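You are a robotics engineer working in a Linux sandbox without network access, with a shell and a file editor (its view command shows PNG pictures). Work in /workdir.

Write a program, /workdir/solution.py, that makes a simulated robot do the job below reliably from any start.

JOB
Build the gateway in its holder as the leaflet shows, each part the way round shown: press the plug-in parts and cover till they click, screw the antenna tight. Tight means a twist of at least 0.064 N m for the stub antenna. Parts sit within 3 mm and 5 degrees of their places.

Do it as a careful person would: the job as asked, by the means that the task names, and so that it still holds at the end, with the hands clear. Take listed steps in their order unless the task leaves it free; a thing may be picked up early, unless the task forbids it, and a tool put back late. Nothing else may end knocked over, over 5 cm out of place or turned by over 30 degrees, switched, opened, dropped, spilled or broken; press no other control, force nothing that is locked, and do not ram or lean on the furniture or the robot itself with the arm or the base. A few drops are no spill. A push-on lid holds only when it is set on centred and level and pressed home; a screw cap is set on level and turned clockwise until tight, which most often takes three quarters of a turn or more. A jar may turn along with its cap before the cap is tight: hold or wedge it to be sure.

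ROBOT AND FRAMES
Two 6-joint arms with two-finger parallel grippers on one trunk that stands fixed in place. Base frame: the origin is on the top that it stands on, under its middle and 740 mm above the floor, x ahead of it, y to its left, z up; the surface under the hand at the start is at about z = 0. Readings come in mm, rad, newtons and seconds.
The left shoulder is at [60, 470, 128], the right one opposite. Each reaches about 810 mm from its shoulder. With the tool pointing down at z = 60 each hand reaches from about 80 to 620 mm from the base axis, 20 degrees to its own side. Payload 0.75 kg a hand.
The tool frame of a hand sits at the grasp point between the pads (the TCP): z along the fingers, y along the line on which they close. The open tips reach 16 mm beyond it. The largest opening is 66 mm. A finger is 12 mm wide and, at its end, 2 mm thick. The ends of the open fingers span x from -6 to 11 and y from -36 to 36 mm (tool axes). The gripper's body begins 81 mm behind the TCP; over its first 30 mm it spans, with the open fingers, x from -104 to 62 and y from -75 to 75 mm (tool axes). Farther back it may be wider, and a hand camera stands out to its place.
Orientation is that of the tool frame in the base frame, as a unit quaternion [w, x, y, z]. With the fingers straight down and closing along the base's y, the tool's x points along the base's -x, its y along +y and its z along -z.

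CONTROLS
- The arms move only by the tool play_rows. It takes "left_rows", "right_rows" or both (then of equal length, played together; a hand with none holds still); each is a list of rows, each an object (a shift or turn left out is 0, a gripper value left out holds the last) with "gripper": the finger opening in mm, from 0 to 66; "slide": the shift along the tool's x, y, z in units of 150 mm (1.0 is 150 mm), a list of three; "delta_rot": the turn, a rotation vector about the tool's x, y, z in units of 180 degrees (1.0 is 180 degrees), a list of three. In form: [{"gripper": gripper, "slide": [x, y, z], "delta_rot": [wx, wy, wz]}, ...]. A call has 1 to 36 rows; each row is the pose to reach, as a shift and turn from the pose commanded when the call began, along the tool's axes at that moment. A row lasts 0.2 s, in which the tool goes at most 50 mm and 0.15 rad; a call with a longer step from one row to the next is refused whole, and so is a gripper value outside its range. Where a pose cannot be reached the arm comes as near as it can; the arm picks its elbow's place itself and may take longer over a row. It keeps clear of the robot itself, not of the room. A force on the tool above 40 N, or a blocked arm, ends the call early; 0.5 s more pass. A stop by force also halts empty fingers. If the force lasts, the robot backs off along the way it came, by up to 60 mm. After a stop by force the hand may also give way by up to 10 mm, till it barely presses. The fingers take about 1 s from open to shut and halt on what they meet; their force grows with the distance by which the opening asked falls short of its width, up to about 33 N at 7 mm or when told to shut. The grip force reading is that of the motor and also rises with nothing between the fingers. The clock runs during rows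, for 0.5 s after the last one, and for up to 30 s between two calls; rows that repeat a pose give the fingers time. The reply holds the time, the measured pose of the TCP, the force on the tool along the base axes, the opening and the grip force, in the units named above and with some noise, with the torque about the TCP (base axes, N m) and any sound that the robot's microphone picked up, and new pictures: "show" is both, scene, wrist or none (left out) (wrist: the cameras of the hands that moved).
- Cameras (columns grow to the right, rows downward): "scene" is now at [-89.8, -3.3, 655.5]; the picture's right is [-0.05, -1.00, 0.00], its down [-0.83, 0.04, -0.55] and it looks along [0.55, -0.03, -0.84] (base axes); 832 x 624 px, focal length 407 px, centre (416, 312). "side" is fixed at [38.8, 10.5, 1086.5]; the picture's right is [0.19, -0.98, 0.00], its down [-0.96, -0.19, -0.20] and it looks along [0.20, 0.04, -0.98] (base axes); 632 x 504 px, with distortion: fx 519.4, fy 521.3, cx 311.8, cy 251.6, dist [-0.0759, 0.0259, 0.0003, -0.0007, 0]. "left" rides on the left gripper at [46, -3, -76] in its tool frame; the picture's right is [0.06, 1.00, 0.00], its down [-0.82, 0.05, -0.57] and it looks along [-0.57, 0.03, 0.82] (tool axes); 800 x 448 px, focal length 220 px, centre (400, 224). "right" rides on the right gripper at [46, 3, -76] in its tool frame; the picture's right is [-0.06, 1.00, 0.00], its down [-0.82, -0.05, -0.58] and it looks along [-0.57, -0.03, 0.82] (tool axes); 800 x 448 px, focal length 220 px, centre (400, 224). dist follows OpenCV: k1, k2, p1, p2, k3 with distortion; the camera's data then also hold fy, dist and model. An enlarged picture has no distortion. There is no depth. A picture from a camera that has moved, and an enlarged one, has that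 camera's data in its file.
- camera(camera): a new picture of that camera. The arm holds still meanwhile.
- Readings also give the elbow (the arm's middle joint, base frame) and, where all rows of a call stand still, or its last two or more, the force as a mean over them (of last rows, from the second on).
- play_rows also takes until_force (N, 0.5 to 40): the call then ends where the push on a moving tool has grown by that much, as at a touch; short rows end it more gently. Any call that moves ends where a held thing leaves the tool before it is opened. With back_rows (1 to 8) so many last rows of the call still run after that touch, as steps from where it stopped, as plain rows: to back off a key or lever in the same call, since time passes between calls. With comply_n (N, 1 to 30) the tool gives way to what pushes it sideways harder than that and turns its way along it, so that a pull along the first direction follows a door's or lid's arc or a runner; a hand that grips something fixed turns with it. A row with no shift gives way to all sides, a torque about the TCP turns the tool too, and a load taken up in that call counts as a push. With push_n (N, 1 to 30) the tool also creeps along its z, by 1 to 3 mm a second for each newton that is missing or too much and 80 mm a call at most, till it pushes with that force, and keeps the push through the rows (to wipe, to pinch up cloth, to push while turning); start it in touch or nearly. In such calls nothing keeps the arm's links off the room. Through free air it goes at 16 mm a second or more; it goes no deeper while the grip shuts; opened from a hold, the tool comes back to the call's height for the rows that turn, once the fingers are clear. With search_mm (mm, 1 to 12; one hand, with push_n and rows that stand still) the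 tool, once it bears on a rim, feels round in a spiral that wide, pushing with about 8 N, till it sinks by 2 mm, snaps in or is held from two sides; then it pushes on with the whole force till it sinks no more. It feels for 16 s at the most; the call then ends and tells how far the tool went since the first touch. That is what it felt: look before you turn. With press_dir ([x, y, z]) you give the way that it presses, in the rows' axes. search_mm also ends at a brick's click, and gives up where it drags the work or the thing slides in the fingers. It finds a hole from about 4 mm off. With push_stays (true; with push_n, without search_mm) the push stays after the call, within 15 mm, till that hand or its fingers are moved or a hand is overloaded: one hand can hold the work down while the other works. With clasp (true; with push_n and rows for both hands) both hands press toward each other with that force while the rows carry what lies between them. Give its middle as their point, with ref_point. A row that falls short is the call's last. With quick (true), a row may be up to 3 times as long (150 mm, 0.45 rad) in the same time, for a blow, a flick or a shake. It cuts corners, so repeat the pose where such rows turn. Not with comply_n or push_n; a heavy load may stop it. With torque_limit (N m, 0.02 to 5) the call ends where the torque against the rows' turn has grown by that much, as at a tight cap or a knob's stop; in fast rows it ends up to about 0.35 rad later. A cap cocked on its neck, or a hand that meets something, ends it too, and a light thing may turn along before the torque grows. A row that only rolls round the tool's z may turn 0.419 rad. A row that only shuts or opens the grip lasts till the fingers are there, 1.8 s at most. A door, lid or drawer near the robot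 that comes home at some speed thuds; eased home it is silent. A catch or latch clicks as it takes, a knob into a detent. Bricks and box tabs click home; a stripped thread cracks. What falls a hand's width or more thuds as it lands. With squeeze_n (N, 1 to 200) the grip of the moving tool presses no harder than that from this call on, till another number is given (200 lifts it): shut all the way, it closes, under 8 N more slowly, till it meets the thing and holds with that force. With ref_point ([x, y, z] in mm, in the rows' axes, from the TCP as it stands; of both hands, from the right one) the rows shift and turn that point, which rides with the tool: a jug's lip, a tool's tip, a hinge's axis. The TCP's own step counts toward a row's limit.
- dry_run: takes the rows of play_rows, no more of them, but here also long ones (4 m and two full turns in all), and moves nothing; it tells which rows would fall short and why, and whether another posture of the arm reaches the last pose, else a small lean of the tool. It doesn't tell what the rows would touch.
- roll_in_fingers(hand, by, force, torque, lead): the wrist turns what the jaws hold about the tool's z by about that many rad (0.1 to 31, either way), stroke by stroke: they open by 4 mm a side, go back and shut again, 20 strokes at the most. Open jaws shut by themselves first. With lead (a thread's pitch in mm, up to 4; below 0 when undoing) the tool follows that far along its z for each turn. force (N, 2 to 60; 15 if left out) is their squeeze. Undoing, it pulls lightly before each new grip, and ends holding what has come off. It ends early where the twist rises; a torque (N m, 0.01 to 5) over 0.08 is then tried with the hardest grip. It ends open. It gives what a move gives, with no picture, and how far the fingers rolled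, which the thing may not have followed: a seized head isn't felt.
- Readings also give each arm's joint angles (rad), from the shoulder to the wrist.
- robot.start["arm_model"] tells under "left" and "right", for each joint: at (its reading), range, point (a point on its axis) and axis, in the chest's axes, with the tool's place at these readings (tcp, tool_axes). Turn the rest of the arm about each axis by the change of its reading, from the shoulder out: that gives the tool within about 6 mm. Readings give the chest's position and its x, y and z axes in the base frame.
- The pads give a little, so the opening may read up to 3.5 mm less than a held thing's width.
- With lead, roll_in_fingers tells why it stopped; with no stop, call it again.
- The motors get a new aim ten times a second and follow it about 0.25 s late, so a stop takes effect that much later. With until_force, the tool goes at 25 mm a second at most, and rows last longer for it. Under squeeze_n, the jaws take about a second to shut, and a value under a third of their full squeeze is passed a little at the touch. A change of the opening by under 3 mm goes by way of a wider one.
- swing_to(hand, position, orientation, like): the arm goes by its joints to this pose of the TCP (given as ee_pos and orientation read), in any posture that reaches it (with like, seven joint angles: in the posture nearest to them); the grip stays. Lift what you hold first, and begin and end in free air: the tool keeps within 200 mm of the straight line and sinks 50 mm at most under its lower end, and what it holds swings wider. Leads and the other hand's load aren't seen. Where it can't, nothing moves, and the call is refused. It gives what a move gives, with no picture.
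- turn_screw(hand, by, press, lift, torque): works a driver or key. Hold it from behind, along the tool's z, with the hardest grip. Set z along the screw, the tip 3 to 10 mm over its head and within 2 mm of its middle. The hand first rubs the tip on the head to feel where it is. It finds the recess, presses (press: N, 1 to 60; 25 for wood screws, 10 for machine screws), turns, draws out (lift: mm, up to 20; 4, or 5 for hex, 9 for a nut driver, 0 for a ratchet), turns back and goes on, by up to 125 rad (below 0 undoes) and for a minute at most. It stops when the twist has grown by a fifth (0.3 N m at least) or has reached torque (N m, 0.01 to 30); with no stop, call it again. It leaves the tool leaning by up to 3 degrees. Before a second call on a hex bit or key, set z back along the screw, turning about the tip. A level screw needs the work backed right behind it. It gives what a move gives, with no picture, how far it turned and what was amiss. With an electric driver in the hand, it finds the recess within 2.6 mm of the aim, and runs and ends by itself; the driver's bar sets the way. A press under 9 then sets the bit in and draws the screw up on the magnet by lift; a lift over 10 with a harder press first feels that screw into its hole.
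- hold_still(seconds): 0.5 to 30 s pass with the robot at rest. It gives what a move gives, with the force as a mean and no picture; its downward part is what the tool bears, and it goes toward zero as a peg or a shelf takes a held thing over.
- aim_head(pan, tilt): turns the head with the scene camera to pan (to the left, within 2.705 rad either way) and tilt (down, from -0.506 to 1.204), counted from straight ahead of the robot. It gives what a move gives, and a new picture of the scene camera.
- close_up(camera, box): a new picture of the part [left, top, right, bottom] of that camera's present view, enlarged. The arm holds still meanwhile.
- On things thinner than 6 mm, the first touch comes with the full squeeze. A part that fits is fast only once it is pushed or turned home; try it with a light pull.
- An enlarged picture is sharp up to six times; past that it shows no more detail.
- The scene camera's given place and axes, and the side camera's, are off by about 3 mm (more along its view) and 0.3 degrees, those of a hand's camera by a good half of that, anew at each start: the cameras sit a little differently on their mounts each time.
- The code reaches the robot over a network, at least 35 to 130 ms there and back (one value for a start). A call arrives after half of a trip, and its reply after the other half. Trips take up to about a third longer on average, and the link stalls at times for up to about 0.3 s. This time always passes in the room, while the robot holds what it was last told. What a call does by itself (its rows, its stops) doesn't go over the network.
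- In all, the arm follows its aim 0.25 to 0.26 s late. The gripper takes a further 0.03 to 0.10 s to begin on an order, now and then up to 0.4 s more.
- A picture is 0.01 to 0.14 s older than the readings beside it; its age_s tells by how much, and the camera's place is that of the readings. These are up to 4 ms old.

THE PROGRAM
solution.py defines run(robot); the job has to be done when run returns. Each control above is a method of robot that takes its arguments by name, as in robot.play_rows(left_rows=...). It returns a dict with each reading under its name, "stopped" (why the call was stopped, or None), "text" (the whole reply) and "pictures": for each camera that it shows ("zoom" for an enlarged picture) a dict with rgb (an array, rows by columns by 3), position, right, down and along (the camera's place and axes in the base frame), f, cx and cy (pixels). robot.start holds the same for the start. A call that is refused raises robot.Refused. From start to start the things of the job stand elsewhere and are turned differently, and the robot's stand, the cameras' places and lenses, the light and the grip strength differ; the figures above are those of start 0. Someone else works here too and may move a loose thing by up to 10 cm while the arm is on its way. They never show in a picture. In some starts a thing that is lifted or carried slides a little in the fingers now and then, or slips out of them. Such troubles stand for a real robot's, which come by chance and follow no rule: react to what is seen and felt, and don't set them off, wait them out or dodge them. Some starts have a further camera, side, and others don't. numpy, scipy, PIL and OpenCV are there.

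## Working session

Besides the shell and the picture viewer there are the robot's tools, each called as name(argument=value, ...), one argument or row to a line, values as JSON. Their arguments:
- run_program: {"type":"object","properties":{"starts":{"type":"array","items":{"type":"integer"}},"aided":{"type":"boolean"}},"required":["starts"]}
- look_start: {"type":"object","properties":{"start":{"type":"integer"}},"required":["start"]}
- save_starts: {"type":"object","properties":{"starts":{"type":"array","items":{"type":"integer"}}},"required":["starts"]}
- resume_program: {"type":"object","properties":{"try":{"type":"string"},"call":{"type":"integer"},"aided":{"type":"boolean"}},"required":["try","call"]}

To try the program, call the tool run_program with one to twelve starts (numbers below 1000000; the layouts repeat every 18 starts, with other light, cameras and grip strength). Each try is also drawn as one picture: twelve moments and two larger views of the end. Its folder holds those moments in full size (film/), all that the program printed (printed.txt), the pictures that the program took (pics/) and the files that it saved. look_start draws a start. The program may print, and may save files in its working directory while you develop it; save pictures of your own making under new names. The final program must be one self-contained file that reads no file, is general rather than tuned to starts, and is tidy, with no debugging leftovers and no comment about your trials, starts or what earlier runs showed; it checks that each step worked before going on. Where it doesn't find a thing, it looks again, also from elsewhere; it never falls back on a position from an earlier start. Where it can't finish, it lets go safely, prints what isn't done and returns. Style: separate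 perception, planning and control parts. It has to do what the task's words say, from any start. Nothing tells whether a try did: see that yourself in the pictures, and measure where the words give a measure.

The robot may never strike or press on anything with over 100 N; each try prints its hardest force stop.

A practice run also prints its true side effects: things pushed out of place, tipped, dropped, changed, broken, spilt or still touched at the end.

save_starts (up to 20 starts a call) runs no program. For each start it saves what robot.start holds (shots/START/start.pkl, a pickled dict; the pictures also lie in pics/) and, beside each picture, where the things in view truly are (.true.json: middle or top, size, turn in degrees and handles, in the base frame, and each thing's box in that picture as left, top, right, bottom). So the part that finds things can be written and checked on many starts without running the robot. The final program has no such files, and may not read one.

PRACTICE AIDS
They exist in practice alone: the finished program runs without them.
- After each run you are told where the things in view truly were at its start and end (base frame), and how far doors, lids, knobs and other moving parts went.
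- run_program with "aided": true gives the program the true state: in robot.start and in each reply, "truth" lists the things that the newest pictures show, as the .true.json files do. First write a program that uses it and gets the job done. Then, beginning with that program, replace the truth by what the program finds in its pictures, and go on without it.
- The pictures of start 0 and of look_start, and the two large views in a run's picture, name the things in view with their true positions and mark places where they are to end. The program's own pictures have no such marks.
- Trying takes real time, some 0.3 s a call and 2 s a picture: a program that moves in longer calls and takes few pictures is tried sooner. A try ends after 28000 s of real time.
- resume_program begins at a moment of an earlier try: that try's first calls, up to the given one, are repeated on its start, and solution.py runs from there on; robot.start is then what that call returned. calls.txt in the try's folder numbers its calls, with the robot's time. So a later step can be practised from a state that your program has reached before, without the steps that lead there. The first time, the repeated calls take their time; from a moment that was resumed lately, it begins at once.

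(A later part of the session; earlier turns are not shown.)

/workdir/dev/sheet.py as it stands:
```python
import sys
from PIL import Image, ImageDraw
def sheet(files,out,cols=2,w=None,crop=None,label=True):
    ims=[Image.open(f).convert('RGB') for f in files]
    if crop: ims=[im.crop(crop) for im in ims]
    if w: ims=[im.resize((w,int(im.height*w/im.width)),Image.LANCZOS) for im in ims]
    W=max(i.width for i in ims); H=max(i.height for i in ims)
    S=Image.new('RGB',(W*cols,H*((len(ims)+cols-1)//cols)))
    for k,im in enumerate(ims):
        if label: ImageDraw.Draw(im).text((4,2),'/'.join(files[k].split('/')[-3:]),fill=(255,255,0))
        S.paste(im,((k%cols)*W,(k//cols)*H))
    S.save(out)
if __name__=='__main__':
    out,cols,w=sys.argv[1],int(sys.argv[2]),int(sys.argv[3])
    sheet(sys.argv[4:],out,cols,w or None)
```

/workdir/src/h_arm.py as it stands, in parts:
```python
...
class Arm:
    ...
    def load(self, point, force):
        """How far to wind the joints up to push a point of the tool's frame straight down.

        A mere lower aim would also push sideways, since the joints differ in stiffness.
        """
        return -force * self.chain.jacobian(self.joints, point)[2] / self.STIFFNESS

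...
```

run_program(
  starts=[3006,3007,3010],
  aided=true,
)

```text
start 3006: the program ran to its end; ended at 876 s after 727 calls; force stops 0; side effects: none; picture: runs/052_start3006/film.png
truly, at the start (base frame, mm): main board middle [116.0, 268.0, 16.0], turned -177.0 degrees; radio module middle [247.0, -271.0, 13.0], turned 177.0 degrees; input module middle [424.0, -56.0, 7.0], turned -85.0 degrees; relay middle [458.0, -233.0, 8.0], turned 176.0 degrees; relay middle [411.0, 48.0, 8.0], turned 66.0 degrees; backup cell middle [413.0, 101.0, 7.0], turned 47.0 degrees; gateway cover middle [366.0, 261.0, 19.0], turned 9.0 degrees; signal terminal middle [449.0, -4.0, 13.0], turned -156.0 degrees; power terminal middle [150.0, -278.0, 13.0], turned 110.0 degrees; stub antenna middle [371.0, -360.0, 35.0], turned -92.0 degrees; gateway housing middle [279.0, 0.0, 16.0], turned -90.0 degrees; kitting mat middle [299.0, -282.0, 8.0], turned -92.0 degrees; gateway leaflet middle [613.0, 55.0, 133.0], turned -96.0 degrees
truly, at the end (base frame, mm): main board middle [280.0, 0.0, 33.0], turned -90.0 degrees; radio module middle [277.0, 47.0, 27.0], turned -89.0 degrees; input module middle [277.0, -47.0, 27.0], turned -90.0 degrees; relay middle [309.0, 8.0, 28.0], turned 90.0 degrees; backup cell middle [309.0, 46.0, 27.0], turned -90.0 degrees; gateway cover middle [280.0, 0.0, 35.0], turned -90.0 degrees; signal terminal middle [249.0, 40.0, 33.0], turned -90.0 degrees; power terminal middle [250.0, -30.0, 33.0], turned -90.0 degrees; stub antenna middle [313.0, -61.0, 70.0], turned 136.0 degrees; kitting mat middle [299.0, -282.0, 8.0], turned -92.0 degrees
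snap
692.1  descend [-0.0 -0.5 -0.1][-0.2 -0.1 -0.1] aim 0.2 F [0.4 -0.5 4.9] click
697.0  fixed o095 0.77 n231 [-0.2 -0.3 -1.0][-0.1 -0.2 -0.0] doubt [0.26 0.33]
697.0  again o096 0.82 [0.4 -0.8 1.1][-0.1 -0.7 0.0] TRUE-est [-1.3 0.8 -0.5] yaw -90.0 tilt 0 foot 20.0
697.0 CHECK power terminal True TRUE-est [-1.0 0.0 0.5] yaw -90.0 tilt 0 foot 20.0
697.0 STATE 613
697.0 plan stub antenna [375 -360 2] right w12 open28 tilt0 seat cost 0.0 1.4s
705.1  lying o097 [0.2 -0.9 1.3] turn 170 lean 0.6 low 3.7
705.1 plan stub antenna [375 -360 4] right w12 open28 tilt0 seat cost 0.9 1.4s
709.4  settle x1 [-0.6 -0.5 0.5][0.2 -0.2 -0.3]
709.4  again o098 0.92 [0.4 0.5 2.5][-0.4 0.1 1.3] 
711.5  settle x1 [-0.2 0.1 -0.7][0.1 -0.0 0.1]
715.4  gripped off by [0.2 0.0 -0.8] gap 10.9
721.5  held o099 0.83 [-0.1 0.2 0.6][-0.6 0.6 0.2] gap 10.9 TRUE-est [-1.3 1.1 -0.2] yaw -44.0 tilt 1 foot 77.0
721.5  fixed o100 0.71 n130 [0.0 1.1 -0.1][-0.9 -0.3 0.2] doubt [0.97 0.90]
725.8  settle x1 [0.5 0.5 -2.0][-0.4 0.2 -0.1]
725.8  held o101 0.84 [-0.0 -0.0 0.5][0.0 0.4 -0.1] gap 10.9 TRUE-est [-1.6 2.9 1.4] yaw -43.0 tilt 2 foot 53.0
725.8  fixed o102 0.81 n200 [0.6 -0.0 -0.6][0.4 0.1 0.0] doubt [0.49 0.46]
734.8  settle x6 [-0.8 -0.1 0.3][0.1 -0.2 0.1]
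738.7  descend [-0.5 1.4 5.4][0.3 -0.2 0.0] aim 1.8 F [1.3 4.0 12.6] -
740.6  centre x2 [0.6 -0.1 4.5][-0.2 0.1 -0.1] F [-5.9 -9.4 0.3] -
745.0  bear 4 r1.5 [1.7 -2.1 2.1][-0.4 -0.1 -0.4] F [-0.6 -1.7 7.6] -
746.4  descend [1.6 -1.7 0.0][-0.4 -0.1 -0.4] aim -2.0 F [-0.8 -2.4 7.5] -
747.3  bear 4 r0.0 [1.7 -2.2 2.0][-0.4 -0.1 -0.4] F [-0.1 0.5 11.9] -
755.1  settle x1 [-0.0 0.7 -2.7][0.1 -0.0 0.1]
755.1  fixed o103 0.61 n194 [0.1 -0.6 1.5][-0.0 0.0 0.3] doubt [0.51 0.58]
755.1  again o104 0.89 [0.8 2.2 0.9][1.9 0.5 2.0] TRUE-est [-1.1 1.7 -0.2] yaw -76.0 tilt 0 foot 43.0
760.0  settle x2 [-0.0 0.4 0.7][0.2 0.0 -0.1]
770.5  twist 0.068 F [2.1 2.2 0.3] squeeze 0.1 gap 24.1
784.4  twist 0.095 F [0.6 0.1 0.5] squeeze 32.7 gap 11.2
804.1  twist 0.079 F [-4.1 -4.2 0.0] squeeze 32.9 gap 10.9
823.6  twist 0.090 F [-3.2 -5.6 -0.8] squeeze 32.7 gap 10.9
843.4  twist 0.087 F [-1.6 -3.7 0.4] squeeze 32.3 gap 11.2
862.9  twist 0.228 F [-0.1 -2.0 2.2] squeeze 33.6 gap 11.2
868.2  fixed o105 0.62 n205 [-0.5 0.7 -0.6][-0.1 0.1 -0.2] doubt [0.52 0.53]
868.2  again o106 0.90 [0.9 -0.8 -1.6][1.1 0.2 0.2] TRUE-est [0.0 1.4 2.1] yaw 136.0 tilt 0 foot 41.0
868.2 CHECK stub antenna True TRUE-est [1.0 0.0 0.5] yaw 136.0 tilt 0 foot 41.0
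The gateway is built.

start 3007: the program ran to its end; ended at 825 s after 780 calls; force stops 0; side effects: none; picture: runs/052_start3007/film.png
truly, at the start (base frame, mm): main board middle [253.0, 252.0, 16.0], turned -46.0 degrees; radio module middle [488.0, -164.0, 7.0], turned -19.0 degrees; input module middle [238.0, -202.0, 13.0], turned -117.0 degrees; relay middle [162.0, 34.0, 8.0], turned 155.0 degrees; relay middle [244.0, -317.0, 14.0], turned 58.0 degrees; backup cell middle [502.0, -55.0, 7.0], turned -173.0 degrees; gateway cover middle [486.0, 351.0, 19.0], turned -8.0 degrees; signal terminal middle [464.0, -54.0, 13.0], turned 103.0 degrees; power terminal middle [80.0, -210.0, 13.0], turned 112.0 degrees; stub antenna middle [410.0, -299.0, 35.0], turned -91.0 degrees; kitting mat middle [337.0, -223.0, 8.0], turned -91.0 degrees; gateway housing middle [329.0, 50.0, 16.0], turned -90.0 degrees; gateway leaflet middle [659.0, 42.0, 133.0], turned -98.0 degrees
truly, at the end (base frame, mm): main board middle [330.0, 50.0, 33.0], turned -91.0 degrees; radio module middle [327.0, 97.0, 27.0], turned -91.0 degrees; input module middle [326.0, 3.0, 27.0], turned -91.0 degrees; relay middle [359.0, 22.0, 28.0], turned 90.0 degrees; relay middle [359.0, 58.0, 28.0], turned -90.0 degrees; backup cell middle [359.0, 94.0, 28.0], turned -91.0 degrees; gateway cover middle [330.0, 50.0, 35.0], turned -90.0 degrees; signal terminal middle [299.0, 90.0, 33.0], turned -90.0 degrees; power terminal middle [299.0, 20.0, 33.0], turned -90.0 degrees; stub antenna middle [361.0, -11.0, 70.0], turned 176.0 degrees; kitting mat middle [337.0, -223.0, 8.0], turned -91.0 degrees
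p 14.1 TRUE-est [-0.4 -0.2 -1.3] yaw -90.0 tilt 1 foot 29.0
627.5  fixed o090 0.89 n241 [0.5 0.2 1.5][0.0 -0.1 0.1] doubt [0.19 0.24]
640.8  settle x9 [-0.4 -0.2 -0.2][0.2 0.1 0.1]
644.9   text: heard: snap
646.3  descend [0.1 -0.5 -0.0][-0.0 -0.0 0.0] aim -1.2 F [1.0 2.9 6.6] click
650.2  fixed o091 0.78 n224 [-0.7 0.1 -1.3][-0.2 -0.1 -0.2] doubt [0.24 0.29]
650.2  again o092 0.87 [0.8 -0.9 1.5][0.1 -0.2 0.0] TRUE-est [-0.7 -0.0 -1.0] yaw -90.0 tilt 0 foot 20.0
650.2 CHECK power terminal True TRUE-est [0.0 -1.0 0.5] yaw -90.0 tilt 0 foot 20.0
650.2 STATE 669
650.2 plan stub antenna [413 -299 3] right w12 open28 tilt0 seat cost 0.7 1.4s
658.2  lying o093 [-1.7 -3.2 1.9] turn 8 lean 0.5 low 4.5
658.2 plan stub antenna [411 -302 5] right w12 open28 tilt0 seat cost 1.4 1.4s
662.9  settle x1 [-0.5 -0.3 1.8][0.3 -0.0 -0.4]
662.9  again o094 0.94 [0.6 0.4 2.3][-0.4 0.1 0.5] 
666.5  settle x2 [0.6 0.3 -1.0][0.1 -0.0 -0.1]
670.6  gripped off by [1.7 0.0 -0.7] gap 10.9
677.0  held o095 0.85 [-0.0 -0.5 0.4][0.7 0.4 0.1] gap 10.9 TRUE-est [-0.6 0.8 -0.0] yaw -10.0 tilt 1 foot 76.0
677.0  fixed o096 0.76 n156 [-0.4 -0.2 -0.6][-0.9 -0.3 -0.1] doubt [0.59 0.47]
682.0  settle x1 [-0.3 0.8 -1.6][-0.1 0.0 0.0]
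682.0  held o097 0.86 [-0.1 0.1 0.4][-0.2 0.2 -0.4] gap 11.1 TRUE-est [-0.9 0.3 -0.9] yaw -3.0 tilt 1 foot 51.0
682.0  fixed o098 0.80 n199 [0.5 -0.7 0.0][0.9 0.1 -0.1] doubt [0.26 0.27]
684.2  settle x1 [-0.2 0.5 -0.7][-0.1 0.1 0.0]
689.5  descend [-0.2 -0.5 0.8][0.3 -0.1 -0.0] aim -2.0 F [-3.2 -5.2 7.9] -
690.5  bear 4 r0.0 [-0.0 -0.5 2.8][-0.0 -0.1 -0.1] F [-4.0 -7.8 9.7] -
698.3  settle x1 [-0.2 -1.1 0.8][0.0 0.0 -0.0]
698.3  fixed o099 0.62 n191 [0.2 1.4 0.6][-0.9 0.5 0.4] doubt [0.53 0.57]
698.3  again o100 0.83 [-0.2 -0.7 -0.6][0.3 -0.1 3.0] TRUE-est [-0.0 0.4 0.7] yaw -69.0 tilt 0 foot 43.0
708.6  settle x6 [-0.5 0.6 -0.0][0.4 -0.0 -0.0]
719.3  twist 0.098 F [6.5 7.9 0.5] squeeze 0.0 gap 24.1
733.0  twist 0.108 F [4.2 4.8 0.7] squeeze 32.8 gap 11.1
752.9  twist 0.110 F [5.1 7.6 2.2] squeeze 33.2 gap 11.1
772.9  twist 0.121 F [-1.6 -2.7 -0.6] squeeze 33.0 gap 10.9
792.4  twist 0.103 F [-0.7 -0.1 -1.9] squeeze 32.5 gap 10.9
812.2  twist 0.243 F [2.9 2.8 -0.5] squeeze 33.1 gap 10.9
817.0  fixed o101 0.63 n242 [-0.3 0.0 0.1][0.1 0.0 -0.3] doubt [0.37 0.41]
817.0  again o102 0.85 [-0.1 -0.8 -0.2][0.7 -0.1 -2.5] TRUE-est [-0.8 1.2 0.7] yaw 176.0 tilt 0 foot 41.0
817.0 CHECK stub antenna True TRUE-est [-1.0 -0.0 0.5] yaw 176.0 tilt 0 foot 41.0
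The gateway is built.

start 3010: the program ran to its end; ended at 960 s after 789 calls; force stops 0; side effects: none; picture: runs/052_start3010/film.png
truly, at the start (base frame, mm): main board middle [61.0, 110.0, 16.0], turned -172.0 degrees; radio module middle [346.0, -386.0, 7.0], turned -26.0 degrees; input module middle [63.0, -316.0, 11.0], turned -167.0 degrees; relay middle [69.0, -107.0, 14.0], turned 54.0 degrees; relay middle [360.0, 116.0, 8.0], turned -94.0 degrees; backup cell middle [363.0, 9.0, 7.0], turned -84.0 degrees; gateway cover middle [301.0, 302.0, 19.0], turned -132.0 degrees; signal terminal middle [73.0, 18.0, 13.0], turned 87.0 degrees; power terminal middle [149.0, -322.0, 8.0], turned 95.0 degrees; stub antenna middle [242.0, -260.0, 35.0], turned -86.0 degrees; gateway housing middle [229.0, 50.0, 16.0], turned -90.0 degrees; gateway leaflet middle [550.0, 60.0, 133.0], turned -79.0 degrees; kitting mat middle [162.0, -190.0, 8.0], turned -86.0 degrees
truly, at the end (base frame, mm): main board middle [229.0, 50.0, 33.0], turned -90.0 degrees; radio module middle [346.0, -386.0, 7.0], turned -26.0 degrees; input module middle [9.0, -276.0, 7.0], turned 123.0 degrees; relay middle [69.0, -107.0, 14.0], turned 54.0 degrees; relay middle [360.0, 116.0, 8.0], turned -94.0 degrees; backup cell middle [363.0, 9.0, 7.0], turned -84.0 degrees; gateway cover middle [301.0, 302.0, 19.0], turned -132.0 degrees; signal terminal middle [73.0, 18.0, 13.0], turned 87.0 degrees; power terminal middle [149.0, -322.0, 8.0], turned 95.0 degrees; stub antenna middle [242.0, -260.0, 35.0], turned -86.0 degrees; kitting mat middle [162.0, -190.0, 8.0], turned -86.0 degrees
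kup  [362 10 10] | cover [301 303 19] | signal  [72 18 15] | power t [148 -323 11] lean91 | stub an [245 -263 32]
763.7 TRUTH radio mod [346 -386 7] tilt 0 | input mod [9 -276 7] tilt 180 | relay [69 -107 14] tilt 0 | relay [360 116 8] tilt 0 | backup ce [363 9 7] tilt 0 | gateway c [301 302 19] tilt 0 | signal te [73 18 13] tilt 0 | power ter [149 -322 8] tilt 90 | stub ante [242 -260 35] tilt 0
763.7 STATE 667
Setback with the input module: it was not found
808.3  fixed o029 0.77 n610 [0.3 -0.0 -0.0][0.1 0.0 -0.0] doubt [0.19 0.22]
826.6 SURVEY input m MISSING | radio m [347 -388 8] | relay [361 117 8] | relay [70 -109 10] | backup  [362 10 10] | cover [301 303 19] | signal  [72 18 15] | power t [149 -323 11] lean90 | stub an [245 -263 32]
826.6 TRUTH radio mod [346 -386 7] tilt 0 | input mod [9 -276 7] tilt 180 | relay [69 -107 14] tilt 0 | relay [360 116 8] tilt 0 | backup ce [363 9 7] tilt 0 | gateway c [301 302 19] tilt 0 | signal te [73 18 13] tilt 0 | power ter [149 -322 8] tilt 90 | stub ante [242 -260 35] tilt 0
826.6 STATE 707
Setback with the input module: it was not found
870.8  fixed o030 0.78 n625 [-0.1 -0.0 0.0][-0.0 -0.0 -0.0] doubt [0.19 0.22]
889.5 SURVEY input m MISSING | radio m [347 -388 8] | relay [361 117 8] | relay [70 -109 10] | backup  [362 10 10] | cover [301 303 19] | signal  [72 18 15] | power t [149 -323 11] lean90 | stub an [245 -263 32]
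889.5 TRUTH radio mod [346 -386 7] tilt 0 | input mod [9 -276 7] tilt 180 | relay [69 -107 14] tilt 0 | relay [360 116 8] tilt 0 | backup ce [363 9 7] tilt 0 | gateway c [301 302 19] tilt 0 | signal te [73 18 13] tilt 0 | power ter [149 -322 8] tilt 90 | stub ante [242 -260 35] tilt 0
889.5 STATE 747
Setback with the input module: it was not found
935.0  fixed o031 0.78 n617 [0.0 -0.0 0.1][0.1 -0.0 -0.0] doubt [0.19 0.23]
954.2 SURVEY input m MISSING | radio m [347 -388 8] | relay [361 117 8] | relay [70 -109 10] | backup  [362 10 10] | cover [301 303 19] | signal  [72 18 15] | power t [149 -323 11] lean90 | stub an [245 -263 32]
954.2 TRUTH radio mod [346 -386 7] tilt 0 | input mod [9 -276 7] tilt 180 | relay [69 -107 14] tilt 0 | relay [360 116 8] tilt 0 | backup ce [363 9 7] tilt 0 | gateway c [301 302 19] tilt 0 | signal te [73 18 13] tilt 0 | power ter [149 -322 8] tilt 90 | stub ante [242 -260 35] tilt 0
954.2 STATE 787
Setback with the input module: it was not found
Not fitted: input module, radio module, relay, relay, backup cell, cover, signal terminal, power terminal, stub antenna
```

```bash
cd /workdir; for r in 052_start3006 052_start3007 052_start3010; do echo == $r; grep -aE "WILL DROP|DROPPED|Setback|SURVEY|TRUTH|STAGE|thud|LOST|None" runs/$r/printed.txt | cut -c1-190 | head -32; done
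```

```text
== 052_start3006
  0.0 WILL DROP {'input module': 0.17, 'signal terminal': 0.96, 'relay': 0.83, 'main board': 0.54}
  9.7 SURVEY main bo [116 267 16] | input m [427 -55 2] | radio m [252 -272 6] | relay [414 49 5] | relay [459 -231 7] | backup  [411 101 8] | cover [365 261 19] | signal  [449 -3 12] | powe
  9.7 TRUTH main boar [116 268 16] tilt 0 | radio mod [247 -271 13] tilt 0 | input mod [424 -56 7] tilt 0 | relay [458 -233 8] tilt 0 | relay [411 48 8] tilt 0 | backup ce [413 101 7] tilt 0
 48.0 DROPPED main board [196 103 72]
Setback with the main board: the part left the tool
 54.9 SURVEY main bo [193 108 22] lean10 | input m [427 -55 2] | radio m [252 -272 6] | relay [414 49 5] | relay [459 -231 7] | backup  [412 101 7] | cover [365 261 19] | signal  [449 -3 12]
 54.9 TRUTH main boar [192 108 23] tilt 10 | radio mod [247 -271 13] tilt 0 | input mod [424 -56 7] tilt 0 | relay [458 -233 8] tilt 0 | relay [411 48 8] tilt 0 | backup ce [413 101 7] tilt 
147.2 DROPPED input module [425 -56 68]
Setback with the input module: the part left the tool
154.4 SURVEY input m [433 -54 3] | radio m [252 -272 6] | relay [414 49 5] | relay [459 -231 7] | backup  [411 101 8] | cover [365 261 19] | signal  [449 -3 12] | power t [152 -277 12] | stu
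154.4 TRUTH radio mod [247 -271 13] tilt 0 | input mod [430 -55 7] tilt 0 | relay [458 -233 8] tilt 0 | relay [411 48 8] tilt 0 | backup ce [413 101 7] tilt 0 | gateway c [366 261 19] tilt 0
271.6 DROPPED relay [321 11 50]
Setback with the relay: the part left the tool
280.6 SURVEY relay [418 12 4] lean102 | relay [459 -231 7] | backup  [412 101 7] | cover [365 261 19] | signal  [452 -3 9] lean106 | power t [152 -277 12] | stub an [375 -360 32]
280.6 TRUTH relay [458 -233 8] tilt 0 | relay [414 12 8] tilt 180 | backup ce [413 101 7] tilt 0 | gateway c [366 261 19] tilt 0 | signal te [449 -4 13] tilt 0 | power ter [150 -278 13] tilt
280.6 plan relay [410 12 5] left w20 open36 tilt110 STAGE[322 354 6] cost 24.1 1.6s
298.3 plan relay [416 15 15] right w13 open19 tilt140 STAGE[455 -393 10] cost 32.5 2.4s
311.4 plan relay [415 14 16] left w13 open29 tilt140 STAGE[132 175 10] cost 30.7 2.5s
323.6 plan relay [418 13 17] right w13 open19 tilt140 STAGE[455 -393 10] cost 31.9 2.5s
336.1 plan relay [415 14 16] right w13 open19 tilt140 STAGE[455 -393 10] cost 28.3 2.5s
535.1 plan signal terminal [440 -7 13] right w11 open27 tilt120 STAGE[94 -169 10] cost 26.6 1.7s
583.4 DROPPED signal terminal [243 40 55]
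Setback with the signal terminal: the part left the tool
592.7 SURVEY signal  [245 38 38] | power t [152 -277 13] | stub an [375 -360 31]
592.7 TRUTH signal te [242 38 41] tilt 0 | power ter [150 -278 13] tilt 0 | stub ante [371 -360 35] tilt 0
== 052_start3007
  0.0 WILL DROP {'signal terminal': 0.81, 'relay': 0.69, 'cover': 0.75, 'main board': 0.93}
  9.0 SURVEY main bo [256 249 16] | input m [244 -203 5] | radio m [488 -164 6] | relay [250 -319 5] | relay [169 34 0] | backup  [501 -56 9] | cover [487 346 19] | signal  [467 -55 10] | po
  9.0 TRUTH main boar [253 252 16] tilt 0 | radio mod [488 -164 7] tilt 0 | input mod [238 -202 13] tilt 0 | relay [162 34 8] tilt 0 | relay [244 -317 14] tilt 0 | backup ce [502 -55 7] tilt
 46.0 DROPPED main board [331 56 51]
Setback with the main board: the part left the tool
 54.7 SURVEY main bo [333 55 33] | input m [244 -203 5] | radio m [488 -164 6] | relay [250 -319 5] | relay [169 34 0] | backup  [501 -56 9] | cover [487 346 19] | signal  [467 -55 10] | pow
 54.7 TRUTH main boar [327 56 40] tilt 3 | radio mod [488 -164 7] tilt 0 | input mod [238 -202 13] tilt 0 | relay [162 34 8] tilt 0 | relay [244 -317 14] tilt 0 | backup ce [502 -55 7] tilt 
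141.3 plan radio module [488 -164 -1] right w22 open28 tilt10 STAGE[210 -35 0] cost 6.2 1.4s
147.6 plan radio module [489 -166 -2] right w22 open28 tilt10 STAGE[210 -35 0] cost 6.4 1.3s
245.6 DROPPED relay [355 -35 88]
Setback with the relay: the part left the tool
252.5 SURVEY relay [351 -194 6] | relay [169 34 0] | backup  [501 -56 9] | cover [487 346 19] | signal  [467 -55 10] | power t [84 -209 10] | stub an [413 -299 32]
252.5 TRUTH relay [162 34 8] tilt 0 | relay [345 -193 14] tilt 0 | backup ce [502 -55 7] tilt 0 | gateway c [486 351 19] tilt 0 | signal te [464 -54 13] tilt 0 | power ter [80 -210 13] tilt 
457.2 DROPPED cover [323 86 86]
Setback with the cover: the part left the tool
464.0 SURVEY cover [342 107 31] lean12 | signal  [468 -55 9] | power t [84 -209 10] | stub an [413 -299 32]
464.0 TRUTH gateway c [333 107 42] tilt 12 | signal te [464 -54 13] tilt 0 | power ter [80 -210 13] tilt 0 | stub ante [410 -299 35] tilt 0
537.4 DROPPED signal terminal [316 79 78]
Setback with the signal terminal: the part left the tool
545.5 SURVEY signal  [321 79 58] | power t [84 -209 10] | stub an [413 -299 32]
545.5 TRUTH signal te [314 80 66] tilt 0 | power ter [80 -210 13] tilt 0 | stub ante [410 -299 35] tilt 0
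== 052_start3010
  0.0 WILL DROP {'power terminal': 0.98, 'input module': 0.1, 'main board': 0.25, 'radio module': 0.2}
  9.7 SURVEY main bo [59 110 16] | input m [63 -320 10] lean13 | radio m [347 -388 8] | relay [361 117 8] | relay [70 -109 10] | backup  [362 10 10] | cover [301 303 19] | signal  [72 18 15]
  9.7 TRUTH main boar [61 110 16] tilt 0 | radio mod [346 -386 7] tilt 0 | input mod [63 -316 11] tilt 13 | relay [69 -107 14] tilt 0 | relay [360 116 8] tilt 0 | backup ce [363 9 7] tilt 0 
 49.0   text: heard: thud
 51.3 DROPPED main board [61 104 120]
Setback with the main board: the part left the tool
 59.0 SURVEY main bo [60 105 16] | input m [63 -320 10] lean13 | radio m [347 -388 8] | relay [361 117 8] | relay [70 -109 10] | backup  [362 10 10] | cover [301 303 19] | signal  [72 18 15]
 59.0 TRUTH main boar [61 105 16] tilt 0 | radio mod [346 -386 7] tilt 0 | input mod [63 -316 11] tilt 13 | relay [69 -107 14] tilt 0 | relay [360 116 8] tilt 0 | backup ce [363 9 7] tilt 0 
123.7 plan input module [63 -318 3] right w46 open62 tilt20 STAGE[315 -280 0] cost 13.0 1.5s
140.6  lying o016 LOST
Setback with the input module: it is not where it was
149.5 SURVEY input m [-13 -329 6] | radio m [347 -388 8] | relay [360 117 9] | relay [70 -109 10] | backup  [362 10 10] | cover [301 303 19] | signal  [72 18 15] | power t [149 -323 11] lean
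149.5 TRUTH radio mod [346 -386 7] tilt 0 | input mod [-13 -326 7] tilt 0 | relay [69 -107 14] tilt 0 | relay [360 116 8] tilt 0 | backup ce [363 9 7] tilt 0 | gateway c [301 302 19] tilt 0 
190.5 DROPPED input module [-14 -327 67]
Setback with the input module: the part left the tool
256.8 SURVEY input m MISSING | radio m [347 -388 8] | relay [361 117 8] | relay [70 -109 10] | backup  [362 10 10] | cover [301 303 19] | signal  [72 18 15] | power t [148 -323 11] lean90 | 
256.8 TRUTH radio mod [346 -386 7] tilt 0 | input mod [9 -276 7] tilt 180 | relay [69 -107 14] tilt 0 | relay [360 116 8] tilt 0 | backup ce [363 9 7] tilt 0 | gateway c [301 302 19] tilt 0 
Setback with the input module: it was not found
319.4 SURVEY input m MISSING | radio m [347 -388 8] | relay [361 117 8] | relay [70 -109 10] | backup  [362 10 10] | cover [301 303 19] | signal  [72 18 15] | power t [148 -323 11] lean91 | 
319.4 TRUTH radio mod [346 -386 7] tilt 0 | input mod [9 -276 7] tilt 180 | relay [69 -107 14] tilt 0 | relay [360 116 8] tilt 0 | backup ce [363 9 7] tilt 0 | gateway c [301 302 19] tilt 0 
Setback with the input module: it was not found
382.6 SURVEY input m MISSING | radio m [347 -388 8] | relay [361 117 8] | relay [70 -109 10] | backup  [362 10 10] | cover [301 303 19] | signal  [72 18 15] | power t [149 -323 11] lean90 | 
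382.6 TRUTH radio mod [346 -386 7] tilt 0 | input mod [9 -276 7] tilt 180 | relay [69 -107 14] tilt 0 | relay [360 116 8] tilt 0 | backup ce [363 9 7] tilt 0 | gateway c [301 302 19] tilt 0 
Setback with the input module: it was not found
447.6 SURVEY input m MISSING | radio m [347 -388 8] | relay [361 117 8] | relay [70 -109 10] | backup  [362 10 10] | cover [301 303 19] | signal  [72 18 15] | power t [149 -323 11] lean90 | 
447.6 TRUTH radio mod [346 -386 7] tilt 0 | input mod [9 -276 7] tilt 180 | relay [69 -107 14] tilt 0 | relay [360 116 8] tilt 0 | backup ce [363 9 7] tilt 0 | gateway c [301 302 19] tilt 0 
Setback with the input module: it was not found
512.2 SURVEY input m MISSING | radio m [347 -388 8] | relay [360 117 9] | relay [70 -109 10] | backup  [362 10 10] | cover [301 303 19] | signal  [72 18 15] | power t [149 -323 11] lean90 | 
512.2 TRUTH radio mod [346 -386 7] tilt 0 | input mod [9 -276 7] tilt 180 | relay [69 -107 14] tilt 0 | relay [360 116 8] tilt 0 | backup ce [363 9 7] tilt 0 | gateway c [301 302 19] tilt 0 
Setback with the input module: it was not found
576.3 SURVEY input m MISSING | radio m [347 -388 8] | relay [361 117 8] | relay [70 -109 10] | backup  [362 10 10] | cover [301 303 19] | signal  [72 18 15] | power t [148 -323 11] lean90 | 
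576.3 TRUTH radio mod [346 -386 7] tilt 0 | input mod [9 -276 7] tilt 180 | relay [69 -107 14] tilt 0 | relay [360 116 8] tilt 0 | backup ce [363 9 7] tilt 0 | gateway c [301 302 19] tilt 0 
```

```bash
cd /workdir; cat src/e_find.py
```

```text
# ======================================================================================
# Perception: finding things
# ======================================================================================

TOP_SHADES, SIDE_SHADES = (0.7, 0.9, 1.15), (0.35, 0.55, 0.85)
PALETTE = {TABLE: (0.6, 0.8, 1.0, 1.2), MAT: (0.6, 0.8, 1.0, 1.2), BLACK: (0.7, 1.2), SLATE: (0.85, 1.15),
           LIGHT: (0.7, 0.9, 1.2), BLUE: (0.9, 1.15), GREEN: (0.5, 0.75, 1.1), YELLOW: (0.45, 0.7, 1.05),
           ORANGE: (0.45, 0.7, 1.05), PURPLE: (0.6, 1.0)}


def mismatch(picture_tones, colour, shades):
    """Squared distance of each pixel's tone from the nearest shade of a colour. A strong colour may also gleam."""
    colours = list(np.outer(shades, colour)) + [np.multiply(colour, 0.75) + 35] * int(np.ptp(colour) > 65)
    return np.min([np.sum((picture_tones - tone) ** 2, axis=-1) for tone in tones(colours)], axis=0)


def nearest_colour(colours):
    picture_tones = tones(colours)
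    return np.argmin([mismatch(picture_tones, colour, shades) for colour, shades in PALETTE.items()], axis=0)


class ColourMap:
    """The table from above, as one mask for each colour of the palette."""

    CELL, CORNER, CELLS = 2.0, np.array([-90.0, -640.0]), (430, 620)

    def __init__(self, view, radius=math.inf):
        cells = np.moveaxis(np.indices(self.CELLS), 0, -1)
        self.points = np.dstack([self.CORNER + cells * self.CELL, np.full(self.CELLS, 10.0)])
        self.view, pixels = view, view.project(self.points)
        shown = view.shows(pixels, 1) & (np.linalg.norm(self.points - view.pose[:3, 3], axis=-1) < radius)
        labels = np.where(shown, nearest_colour(view.sample(pixels)), -1)
        self.masks = {colour: labels == number for number, colour in enumerate(PALETTE)}
        self.bare = self.masks[TABLE].copy()

    def explain(self, model, place, wholly):
        """Takes the colours of a known thing off the map; with wholly, all that its outline covers."""
        hits = Hits(self.view, [(model, place)], self.view.project(self.points[::2, ::2]).reshape(-1, 2))
        labels = np.where(hits.thing == 0, nearest_colour(np.nan_to_num(hits.colour)), -1)
        labels = np.kron(labels.reshape(self.points[::2, ::2].shape[:2]), np.ones((2, 2), int))
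        for number, colour in enumerate(PALETTE):
            own = labels >= 0 if wholly or colour in (BLACK, SLATE, LIGHT) else labels == number
            self.masks[colour] &= cv2.dilate(own.astype(np.uint8), np.ones((7, 7), np.uint8)) == 0

    def spots(self, kind, count):
        """The places whose colours best suit a kind of thing."""
        spread = max(kind.size[:2].max(), 0.7 * kind.size[2]) / self.CELL / 2.4
        score = np.ones(self.CELLS, np.float32)
        for colour, area in kind.areas.items():
            mask = self.masks[colour].astype(np.float32)
            near, around = (cv2.GaussianBlur(mask, (0, 0), s) * 2 * math.pi * (s * self.CELL) ** 2 / area
                            for s in (spread, 2.5 * spread))
            score *= near / (near + 0.5) / (1 + (around / 4) ** 2)
        spots = []
        for _ in range(count):
            cell = np.unravel_index(score.argmax(), score.shape)
            if score[cell] < 0.15 ** len(kind.areas):
                break
            middle = self.view.on_level(self.view.project(self.points[cell]), 3 + kind.middle[2])
            spots.append(np.r_[middle[:2], 3.0])
            cv2.circle(score, (int(cell[1]), int(cell[0])), int(2.2 * spread), 0, -1)
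        return spots

    def is_bare(self, spot, radius):
        return self.bare[np.linalg.norm(self.points[..., :2] - spot[:2], axis=-1) < radius].mean() > 0.97


class Patch:
    """A coarse cut-out of a view, in which a model is slid about to where its colours fit best.

    Other things hide the model where they are nearer than its centre by the margin; elsewhere they are its ground.
    """

    HALF, LIMIT = 22, 0.12

    def __init__(self, view, centre, span, leeway, others, margin=0.0):
        self.view, self.centre = view, view.project(centre)
        depth = max(apply(inverse(view.pose), centre)[2], 30.0)
        scale = view.focal / depth
        self.step = 0.56 * span * scale / self.HALF
        self.leeway = int(leeway * scale / self.step) + 1
        pixels = self.grid(self.HALF + self.leeway)
        blur = 0.25 * self.step * np.array([(-1, -1), (-1, 1), (1, -1), (1, 1)])
        self.tones = tones(np.mean([view.sample(pixels + offset) for offset in blur], axis=0))
        hits = Hits(view, others, pixels.reshape(-1, 2))
        self.usable = view.shows(pixels) & (hits.depth.reshape(pixels.shape[:2]) > depth - margin)
        self.ground = np.minimum(*(mismatch(self.tones, colour, PALETTE[colour]) for colour in (TABLE, MAT)))
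        behind = np.nan_to_num(hits.colour).reshape(self.tones.shape)
        for step in itertools.product((-1, 0, 1), repeat=2):
            colours = np.roll(behind, step, (0, 1))
            alike = np.min([np.sum((self.tones - tones(colours * s)) ** 2, axis=-1) for s in TOP_SHADES], axis=0)
            self.ground = np.where(colours.any(axis=-1), np.minimum(self.ground, alike), self.ground)
        self.gains = {}

    def grid(self, half):
        steps = np.arange(-half, half + 1) * self.step
        return self.centre + np.stack(np.meshgrid(steps, steps), axis=-1)

    def gain(self, colour, on_top):
        """How much better than the bare ground a colour explains each pixel, from -1 to 1."""
        if (colour, on_top) not in self.gains:
            own = mismatch(self.tones, colour, TOP_SHADES if on_top else SIDE_SHADES)
            gain = np.exp(-own / self.LIMIT) - np.exp(-self.ground / self.LIMIT * 2)
            self.gains[colour, on_top] = (gain * self.usable).astype(np.float32)
        return self.gains[colour, on_top]

    def scores(self, model, place):
        """The summed gain of a model for every shift, and the number of cells that it covers."""
        pixels = self.grid(self.HALF)
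        hits = Hits(self.view, [(model, place)], pixels.reshape(-1, 2))
        colours = list({solid.colour for solid in model.solids} - {None})
        numbers = np.array([colours.index(s.colour) if s.colour else -1 for s in model.solids] + [-1])[hits.solid]
        total = np.zeros((2 * self.leeway + 1,) * 2, np.float32)
        for (number, colour), on_top in itertools.product(enumerate(colours), (True, False)):
            mask = (numbers == number) & ((hits.normal[:, 2] > 0.6) == on_top)
            if mask.any():
                mask = mask.reshape(pixels.shape[:2]).astype(np.float32)
                total += cv2.matchTemplate(self.gain(colour, on_top), mask, cv2.TM_CCORR)
        return total, max(int(np.sum(numbers >= 0)), 1)

    def slide(self, kind, place):
        """The gain at the best level shift of a thing, and its pose there."""
        total, _ = self.scores(kind.model, place)
        row, column = np.unravel_index(total.argmax(), total.shape)
        middle = apply(place, kind.middle)
        pixel = self.view.project(middle) + (np.array([column, row]) - self.leeway) * self.step
        return float(total[row, column]), shift(*(self.view.on_level(pixel, middle[2]) - middle)) @ place


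class Sighting:
    """A fitted pose of a thing, and how well its edges and its colours agree with the view."""

    def __init__(self, view, kind, start, others, height_doubt, rough=True, may_lean=False):
        tilt_doubt = 10.0 if kind.small or may_lean else 1.5
        scale = view.focal / np.linalg.norm(apply(start, kind.middle) - view.pose[:3, 3])
        reach = int(np.clip(0.07 * kind.span * scale, 4, 18))
        fit = Fit(kind.model, [(view, others)], start, stiffness((20, 20, height_doubt), (tilt_doubt, tilt_doubt, 15)),
                  (reach, (reach + 5) // 2, 4, 3) if rough else (4, 3),
                  spacing=float(np.clip(kind.span * scale / 45, 2.5, 7)))
        patch = Patch(view, apply(fit.pose, kind.middle), kind.span, 0, others)
        total, cells = patch.scores(kind.model, fit.pose)
        self.pose, self.edges, self.fill = kind.tidied(fit.pose), fit.score, float(total.max()) / cells
        self.merit = fit.support * fit.score ** 2 * math.sqrt(max(self.fill, 0.0))
        self.sure = self.edges > 0.55 and self.fill > 0.12


def resting_poses(kind, spot):
    """Every way in which a thing may lie at a spot, in steps of a turn fine enough to start a fit."""
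    places = []
    for rest in kind.rests:
        round_from_above = kind.axis is not None and abs(rest[2, kind.axis]) > 0.9
        period = 1 if round_from_above else kind.period if rest[2, 2] > 0.9 else 360
        places += [kind.resting(rest, yaw, spot) for yaw in np.arange(0, period, 15 if kind.small else 10)]
    return places


def twins(view, kind, place):
    """The other poses in which a box shows the same outline: turned over, or mirrored in depth."""
    middle = apply(place, kind.middle)
    sight = unit(middle - view.pose[:3, 3])
    mirror = np.eye(3) - 2 * np.outer(sight, sight)
    mirrored = pose(mirror @ place[:3, :3] * (1, 1, -1), middle) @ shift(*-kind.middle)
    return [mirrored] + [start @ kind.turned(axis, 180) for start in (place, mirrored) for axis in "xyz"]


def brought_forward(view, kind, place, supports):
    """The pose on the same line of sight at which a thing is clear of the supports, and rests on them."""
    points = apply(inverse(view.pose) @ place, kind.skin)
    sunk = float(np.max(points[:, 2] - Hits(view, supports, view.pixels(points)).depth, initial=0.0))
    middle = apply(place, kind.middle)
    return shift(*((view.pose[:3, 3] - middle) * sunk / max(apply(inverse(view.pose), middle)[2], 30.0))) @ place


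def leanings(kind, place):
    """Poses in which a thing is tipped from this one to all sides."""
    middle = apply(place, kind.middle)
    return [swung(place, middle, about("z", yaw)[:3, 0] * tilt)
            for yaw in range(0, 360, 45) for tilt in ((0.35, 0.7) if kind.small else (0.21, 0.45))]


def tippings(view, kind, place):
    """A pose and, for a small part, the same tipped to four sides about its end that is nearest the camera."""
    corners = apply(place, kind.corners)
    distances = np.linalg.norm(corners - view.pose[:3, 3], axis=1)
    pivot = corners[distances < distances.min() + 0.25 * kind.span].mean(0)
    turns = [view.pose[:3, axis] * angle for axis in (0, 1) for angle in (-0.17, 0.17)] if kind.small else []
    return [place] + [swung(place, pivot, vector) for vector in turns]


def best_fit(view, kind, starts, others, weights, prior=None):
    fits = [Fit(kind.model, [(view, others)], start, weights, (14, 8, 5, 3), prior, spacing=4.0) for start in starts]
    return max(fits, key=lambda fit: fit.support * fit.score)


def recognise(view, kind, guesses, leeway, others=(), supports=(), height_doubt=3.0):
    """The best sighting of a thing, starting from some guessed poses that may be leeway mm off.

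    supports are those of the other things on which it may have come to lie. Where the view leaves open which end
    is its top, the first guess decides.
    """
    patch = Patch(view, apply(guesses[0], kind.middle), kind.span, leeway, others, 70.0 if supports else 0.0)

    def best_from(places, may_lean=False):
        starts, sightings = [], []
        for _, place in sorted((patch.slide(kind, place) for place in places), key=lambda entry: -entry[0]):
            if len(starts) < 4 and all(apart(place, start)[1] > (10 if may_lean else 20) for start in starts):
                starts.append(place)
        for start in starts:
            sightings.append(Sighting(view, kind, start, others, height_doubt, may_lean=may_lean))
            raised = brought_forward(view, kind, start, supports)
            if raised[2, 3] > start[2, 3] + 3:
                sightings.append(Sighting(view, kind, raised, others, height_doubt, may_lean=True))
        return max(sightings, key=rank)

    def rank(sighting):
        return sighting.merit * (1.0 + 0.08 * sighting.pose[:3, 2] @ guesses[0][:3, 2])

    best = best_from(guesses)
    if best.edges < 0.7 and best.fill > 0.05 and supports:
        best = max(best, best_from(leanings(kind, best.pose), may_lean=True), key=rank)
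    if kind.small and len(guesses) > 1:
        best = max([best] + [Sighting(view, kind, twin, others, height_doubt, rough=False)
                             for twin in twins(view, kind, best.pose)], key=rank)
    return best
```

```bash
cd /workdir; grep -a "CHECK" runs/052_start3006/printed.txt | cut -c1-130; python3 - <<'EOF'
import pickle
r=pickle.load(open('runs/052_start3006/rec.pkl','rb'))
for x in r:
    t=[(t['centre'],t['yaw'],t['tilt']) for t in (x['truth'] or []) if t['name']=='relay']
    if x['n']>50 and x['n']%5==0: print(x['n'],x['name'],t)
EOF
ls runs/052_start3010/pics | grep png | sed -n 45,110p | tr '\n' ' '
```

```text
119.5 CHECK main board True TRUE-est [0.0 -0.9 0.0] yaw -90.0 tilt 0 foot 17.0
205.8 CHECK input module True TRUE-est [0.5 0.0 -0.1] yaw -90.0 tilt 0 foot 20.0
245.1 CHECK radio module True TRUE-est [-0.5 0.0 -0.1] yaw -90.0 tilt 0 foot 20.0
408.4 CHECK relay True TRUE-est [-1.0 0.0 -0.0] yaw 90.0 tilt 0 foot 20.0
444.9 CHECK relay True TRUE-est [-0.0 0.0 -0.0] yaw 90.0 tilt 0 foot 20.0
493.3 CHECK backup cell True TRUE-est [-1.0 0.8 -0.2] yaw -90.0 tilt 1 foot 20.0
535.1 CHECK cover True TRUE-est [0.0 0.0 0.1] yaw -90.0 tilt 0 foot 16.0
647.8 CHECK signal terminal True TRUE-est [-1.0 -0.0 0.5] yaw -90.0 tilt 0 foot 20.0
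697.0 CHECK power terminal True TRUE-est [-1.0 0.0 0.5] yaw -90.0 tilt 0 foot 20.0
868.2 CHECK stub antenna True TRUE-est [1.0 0.0 0.5] yaw 136.0 tilt 0 foot 41.0
55 fixed [([308.0, -25.0, 60.0], 90.0, 1), ([308.0, 8.0, 28.0], 90.0, 0)]
60 lyingbackup cell [([309.0, -28.0, 28.0], 90.0, 0), ([309.0, 8.0, 28.0], 90.0, 0)]
65 fixed [([309.0, -28.0, 28.0], 90.0, 0), ([309.0, 8.0, 28.0], 90.0, 0)]
70 lyingcover [([309.0, -28.0, 28.0], 91.0, 0), ([309.0, 8.0, 28.0], 90.0, 0)]
75 againcover [([308.0, -27.0, 28.0], 90.0, 0), ([308.0, 9.0, 28.0], 90.0, 0)]
80 fixed [([308.0, -27.0, 28.0], 90.0, 0), ([308.0, 9.0, 28.0], 90.0, 0)]
85 heldsignal terminal [([308.0, -27.0, 28.0], 90.0, 0), ([308.0, 9.0, 28.0], 90.0, 0)]
90 againpower terminal [([308.0, -28.0, 28.0], 90.0, 0), ([308.0, 8.0, 28.0], 90.0, 0)]
95 fixed [([308.0, -28.0, 28.0], 90.0, 0), ([308.0, 8.0, 28.0], 90.0, 0)]
100 fixed [([308.0, -28.0, 28.0], 90.0, 0), ([308.0, 8.0, 28.0], 90.0, 0)]
105 fixed [([310.0, -28.0, 28.0], 91.0, 0), ([309.0, 8.0, 28.0], 90.0, 0)]
149_left.png 150_zoom.png 154_zoom.png 180_zoom.png 194_left.png 196_left.png 214_zoom.png 215_zoom.png 227_zoom.png 230_zoom.png 236_scene.png 237_zoom.png 238_zoom.png 239_zoom.png 240_zoom.png 241_zoom.png 242_zoom.png 243_zoom.png 244_zoom.png 245_zoom.png 246_zoom.png 247_zoom.png 249_zoom.png 250_scene.png 272_zoom.png 282_zoom.png 311_zoom.png 328_scene.png 329_zoom.png 330_zoom.png 331_zoom.png 332_zoom.png 333_zoom.png 334_zoom.png 335_zoom.png 336_zoom.png 337_zoom.png 338_zoom.png 339_zoom.png 340_zoom.png 341_zoom.png 342_zoom.png 345_zoom.png 347_right.png 349_right.png 352_right.png 354_right.png 355_zoom.png 359_left.png 360_zoom.png 364_left.png 366_left.png 367_zoom.png 370_left.png 371_scene.png 374_scene.png 375_zoom.png 376_zoom.png 377_zoom.png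 378_zoom.png 379_zoom.png 380_zoom.png 381_zoom.png 382_zoom.png 383_zoom.png 384_zoom.png 
```

```bash
cd /workdir; p=runs/052_start3010/pics; python3 dev/sheet.py view/a.png 3 620 $p/328_scene.png $p/330_zoom.png $p/331_zoom.png $p/332_zoom.png $p/333_zoom.png $p/347_right.png $p/349_right.png $p/352_right.png $p/354_right.png
```

```text
(no output)
```

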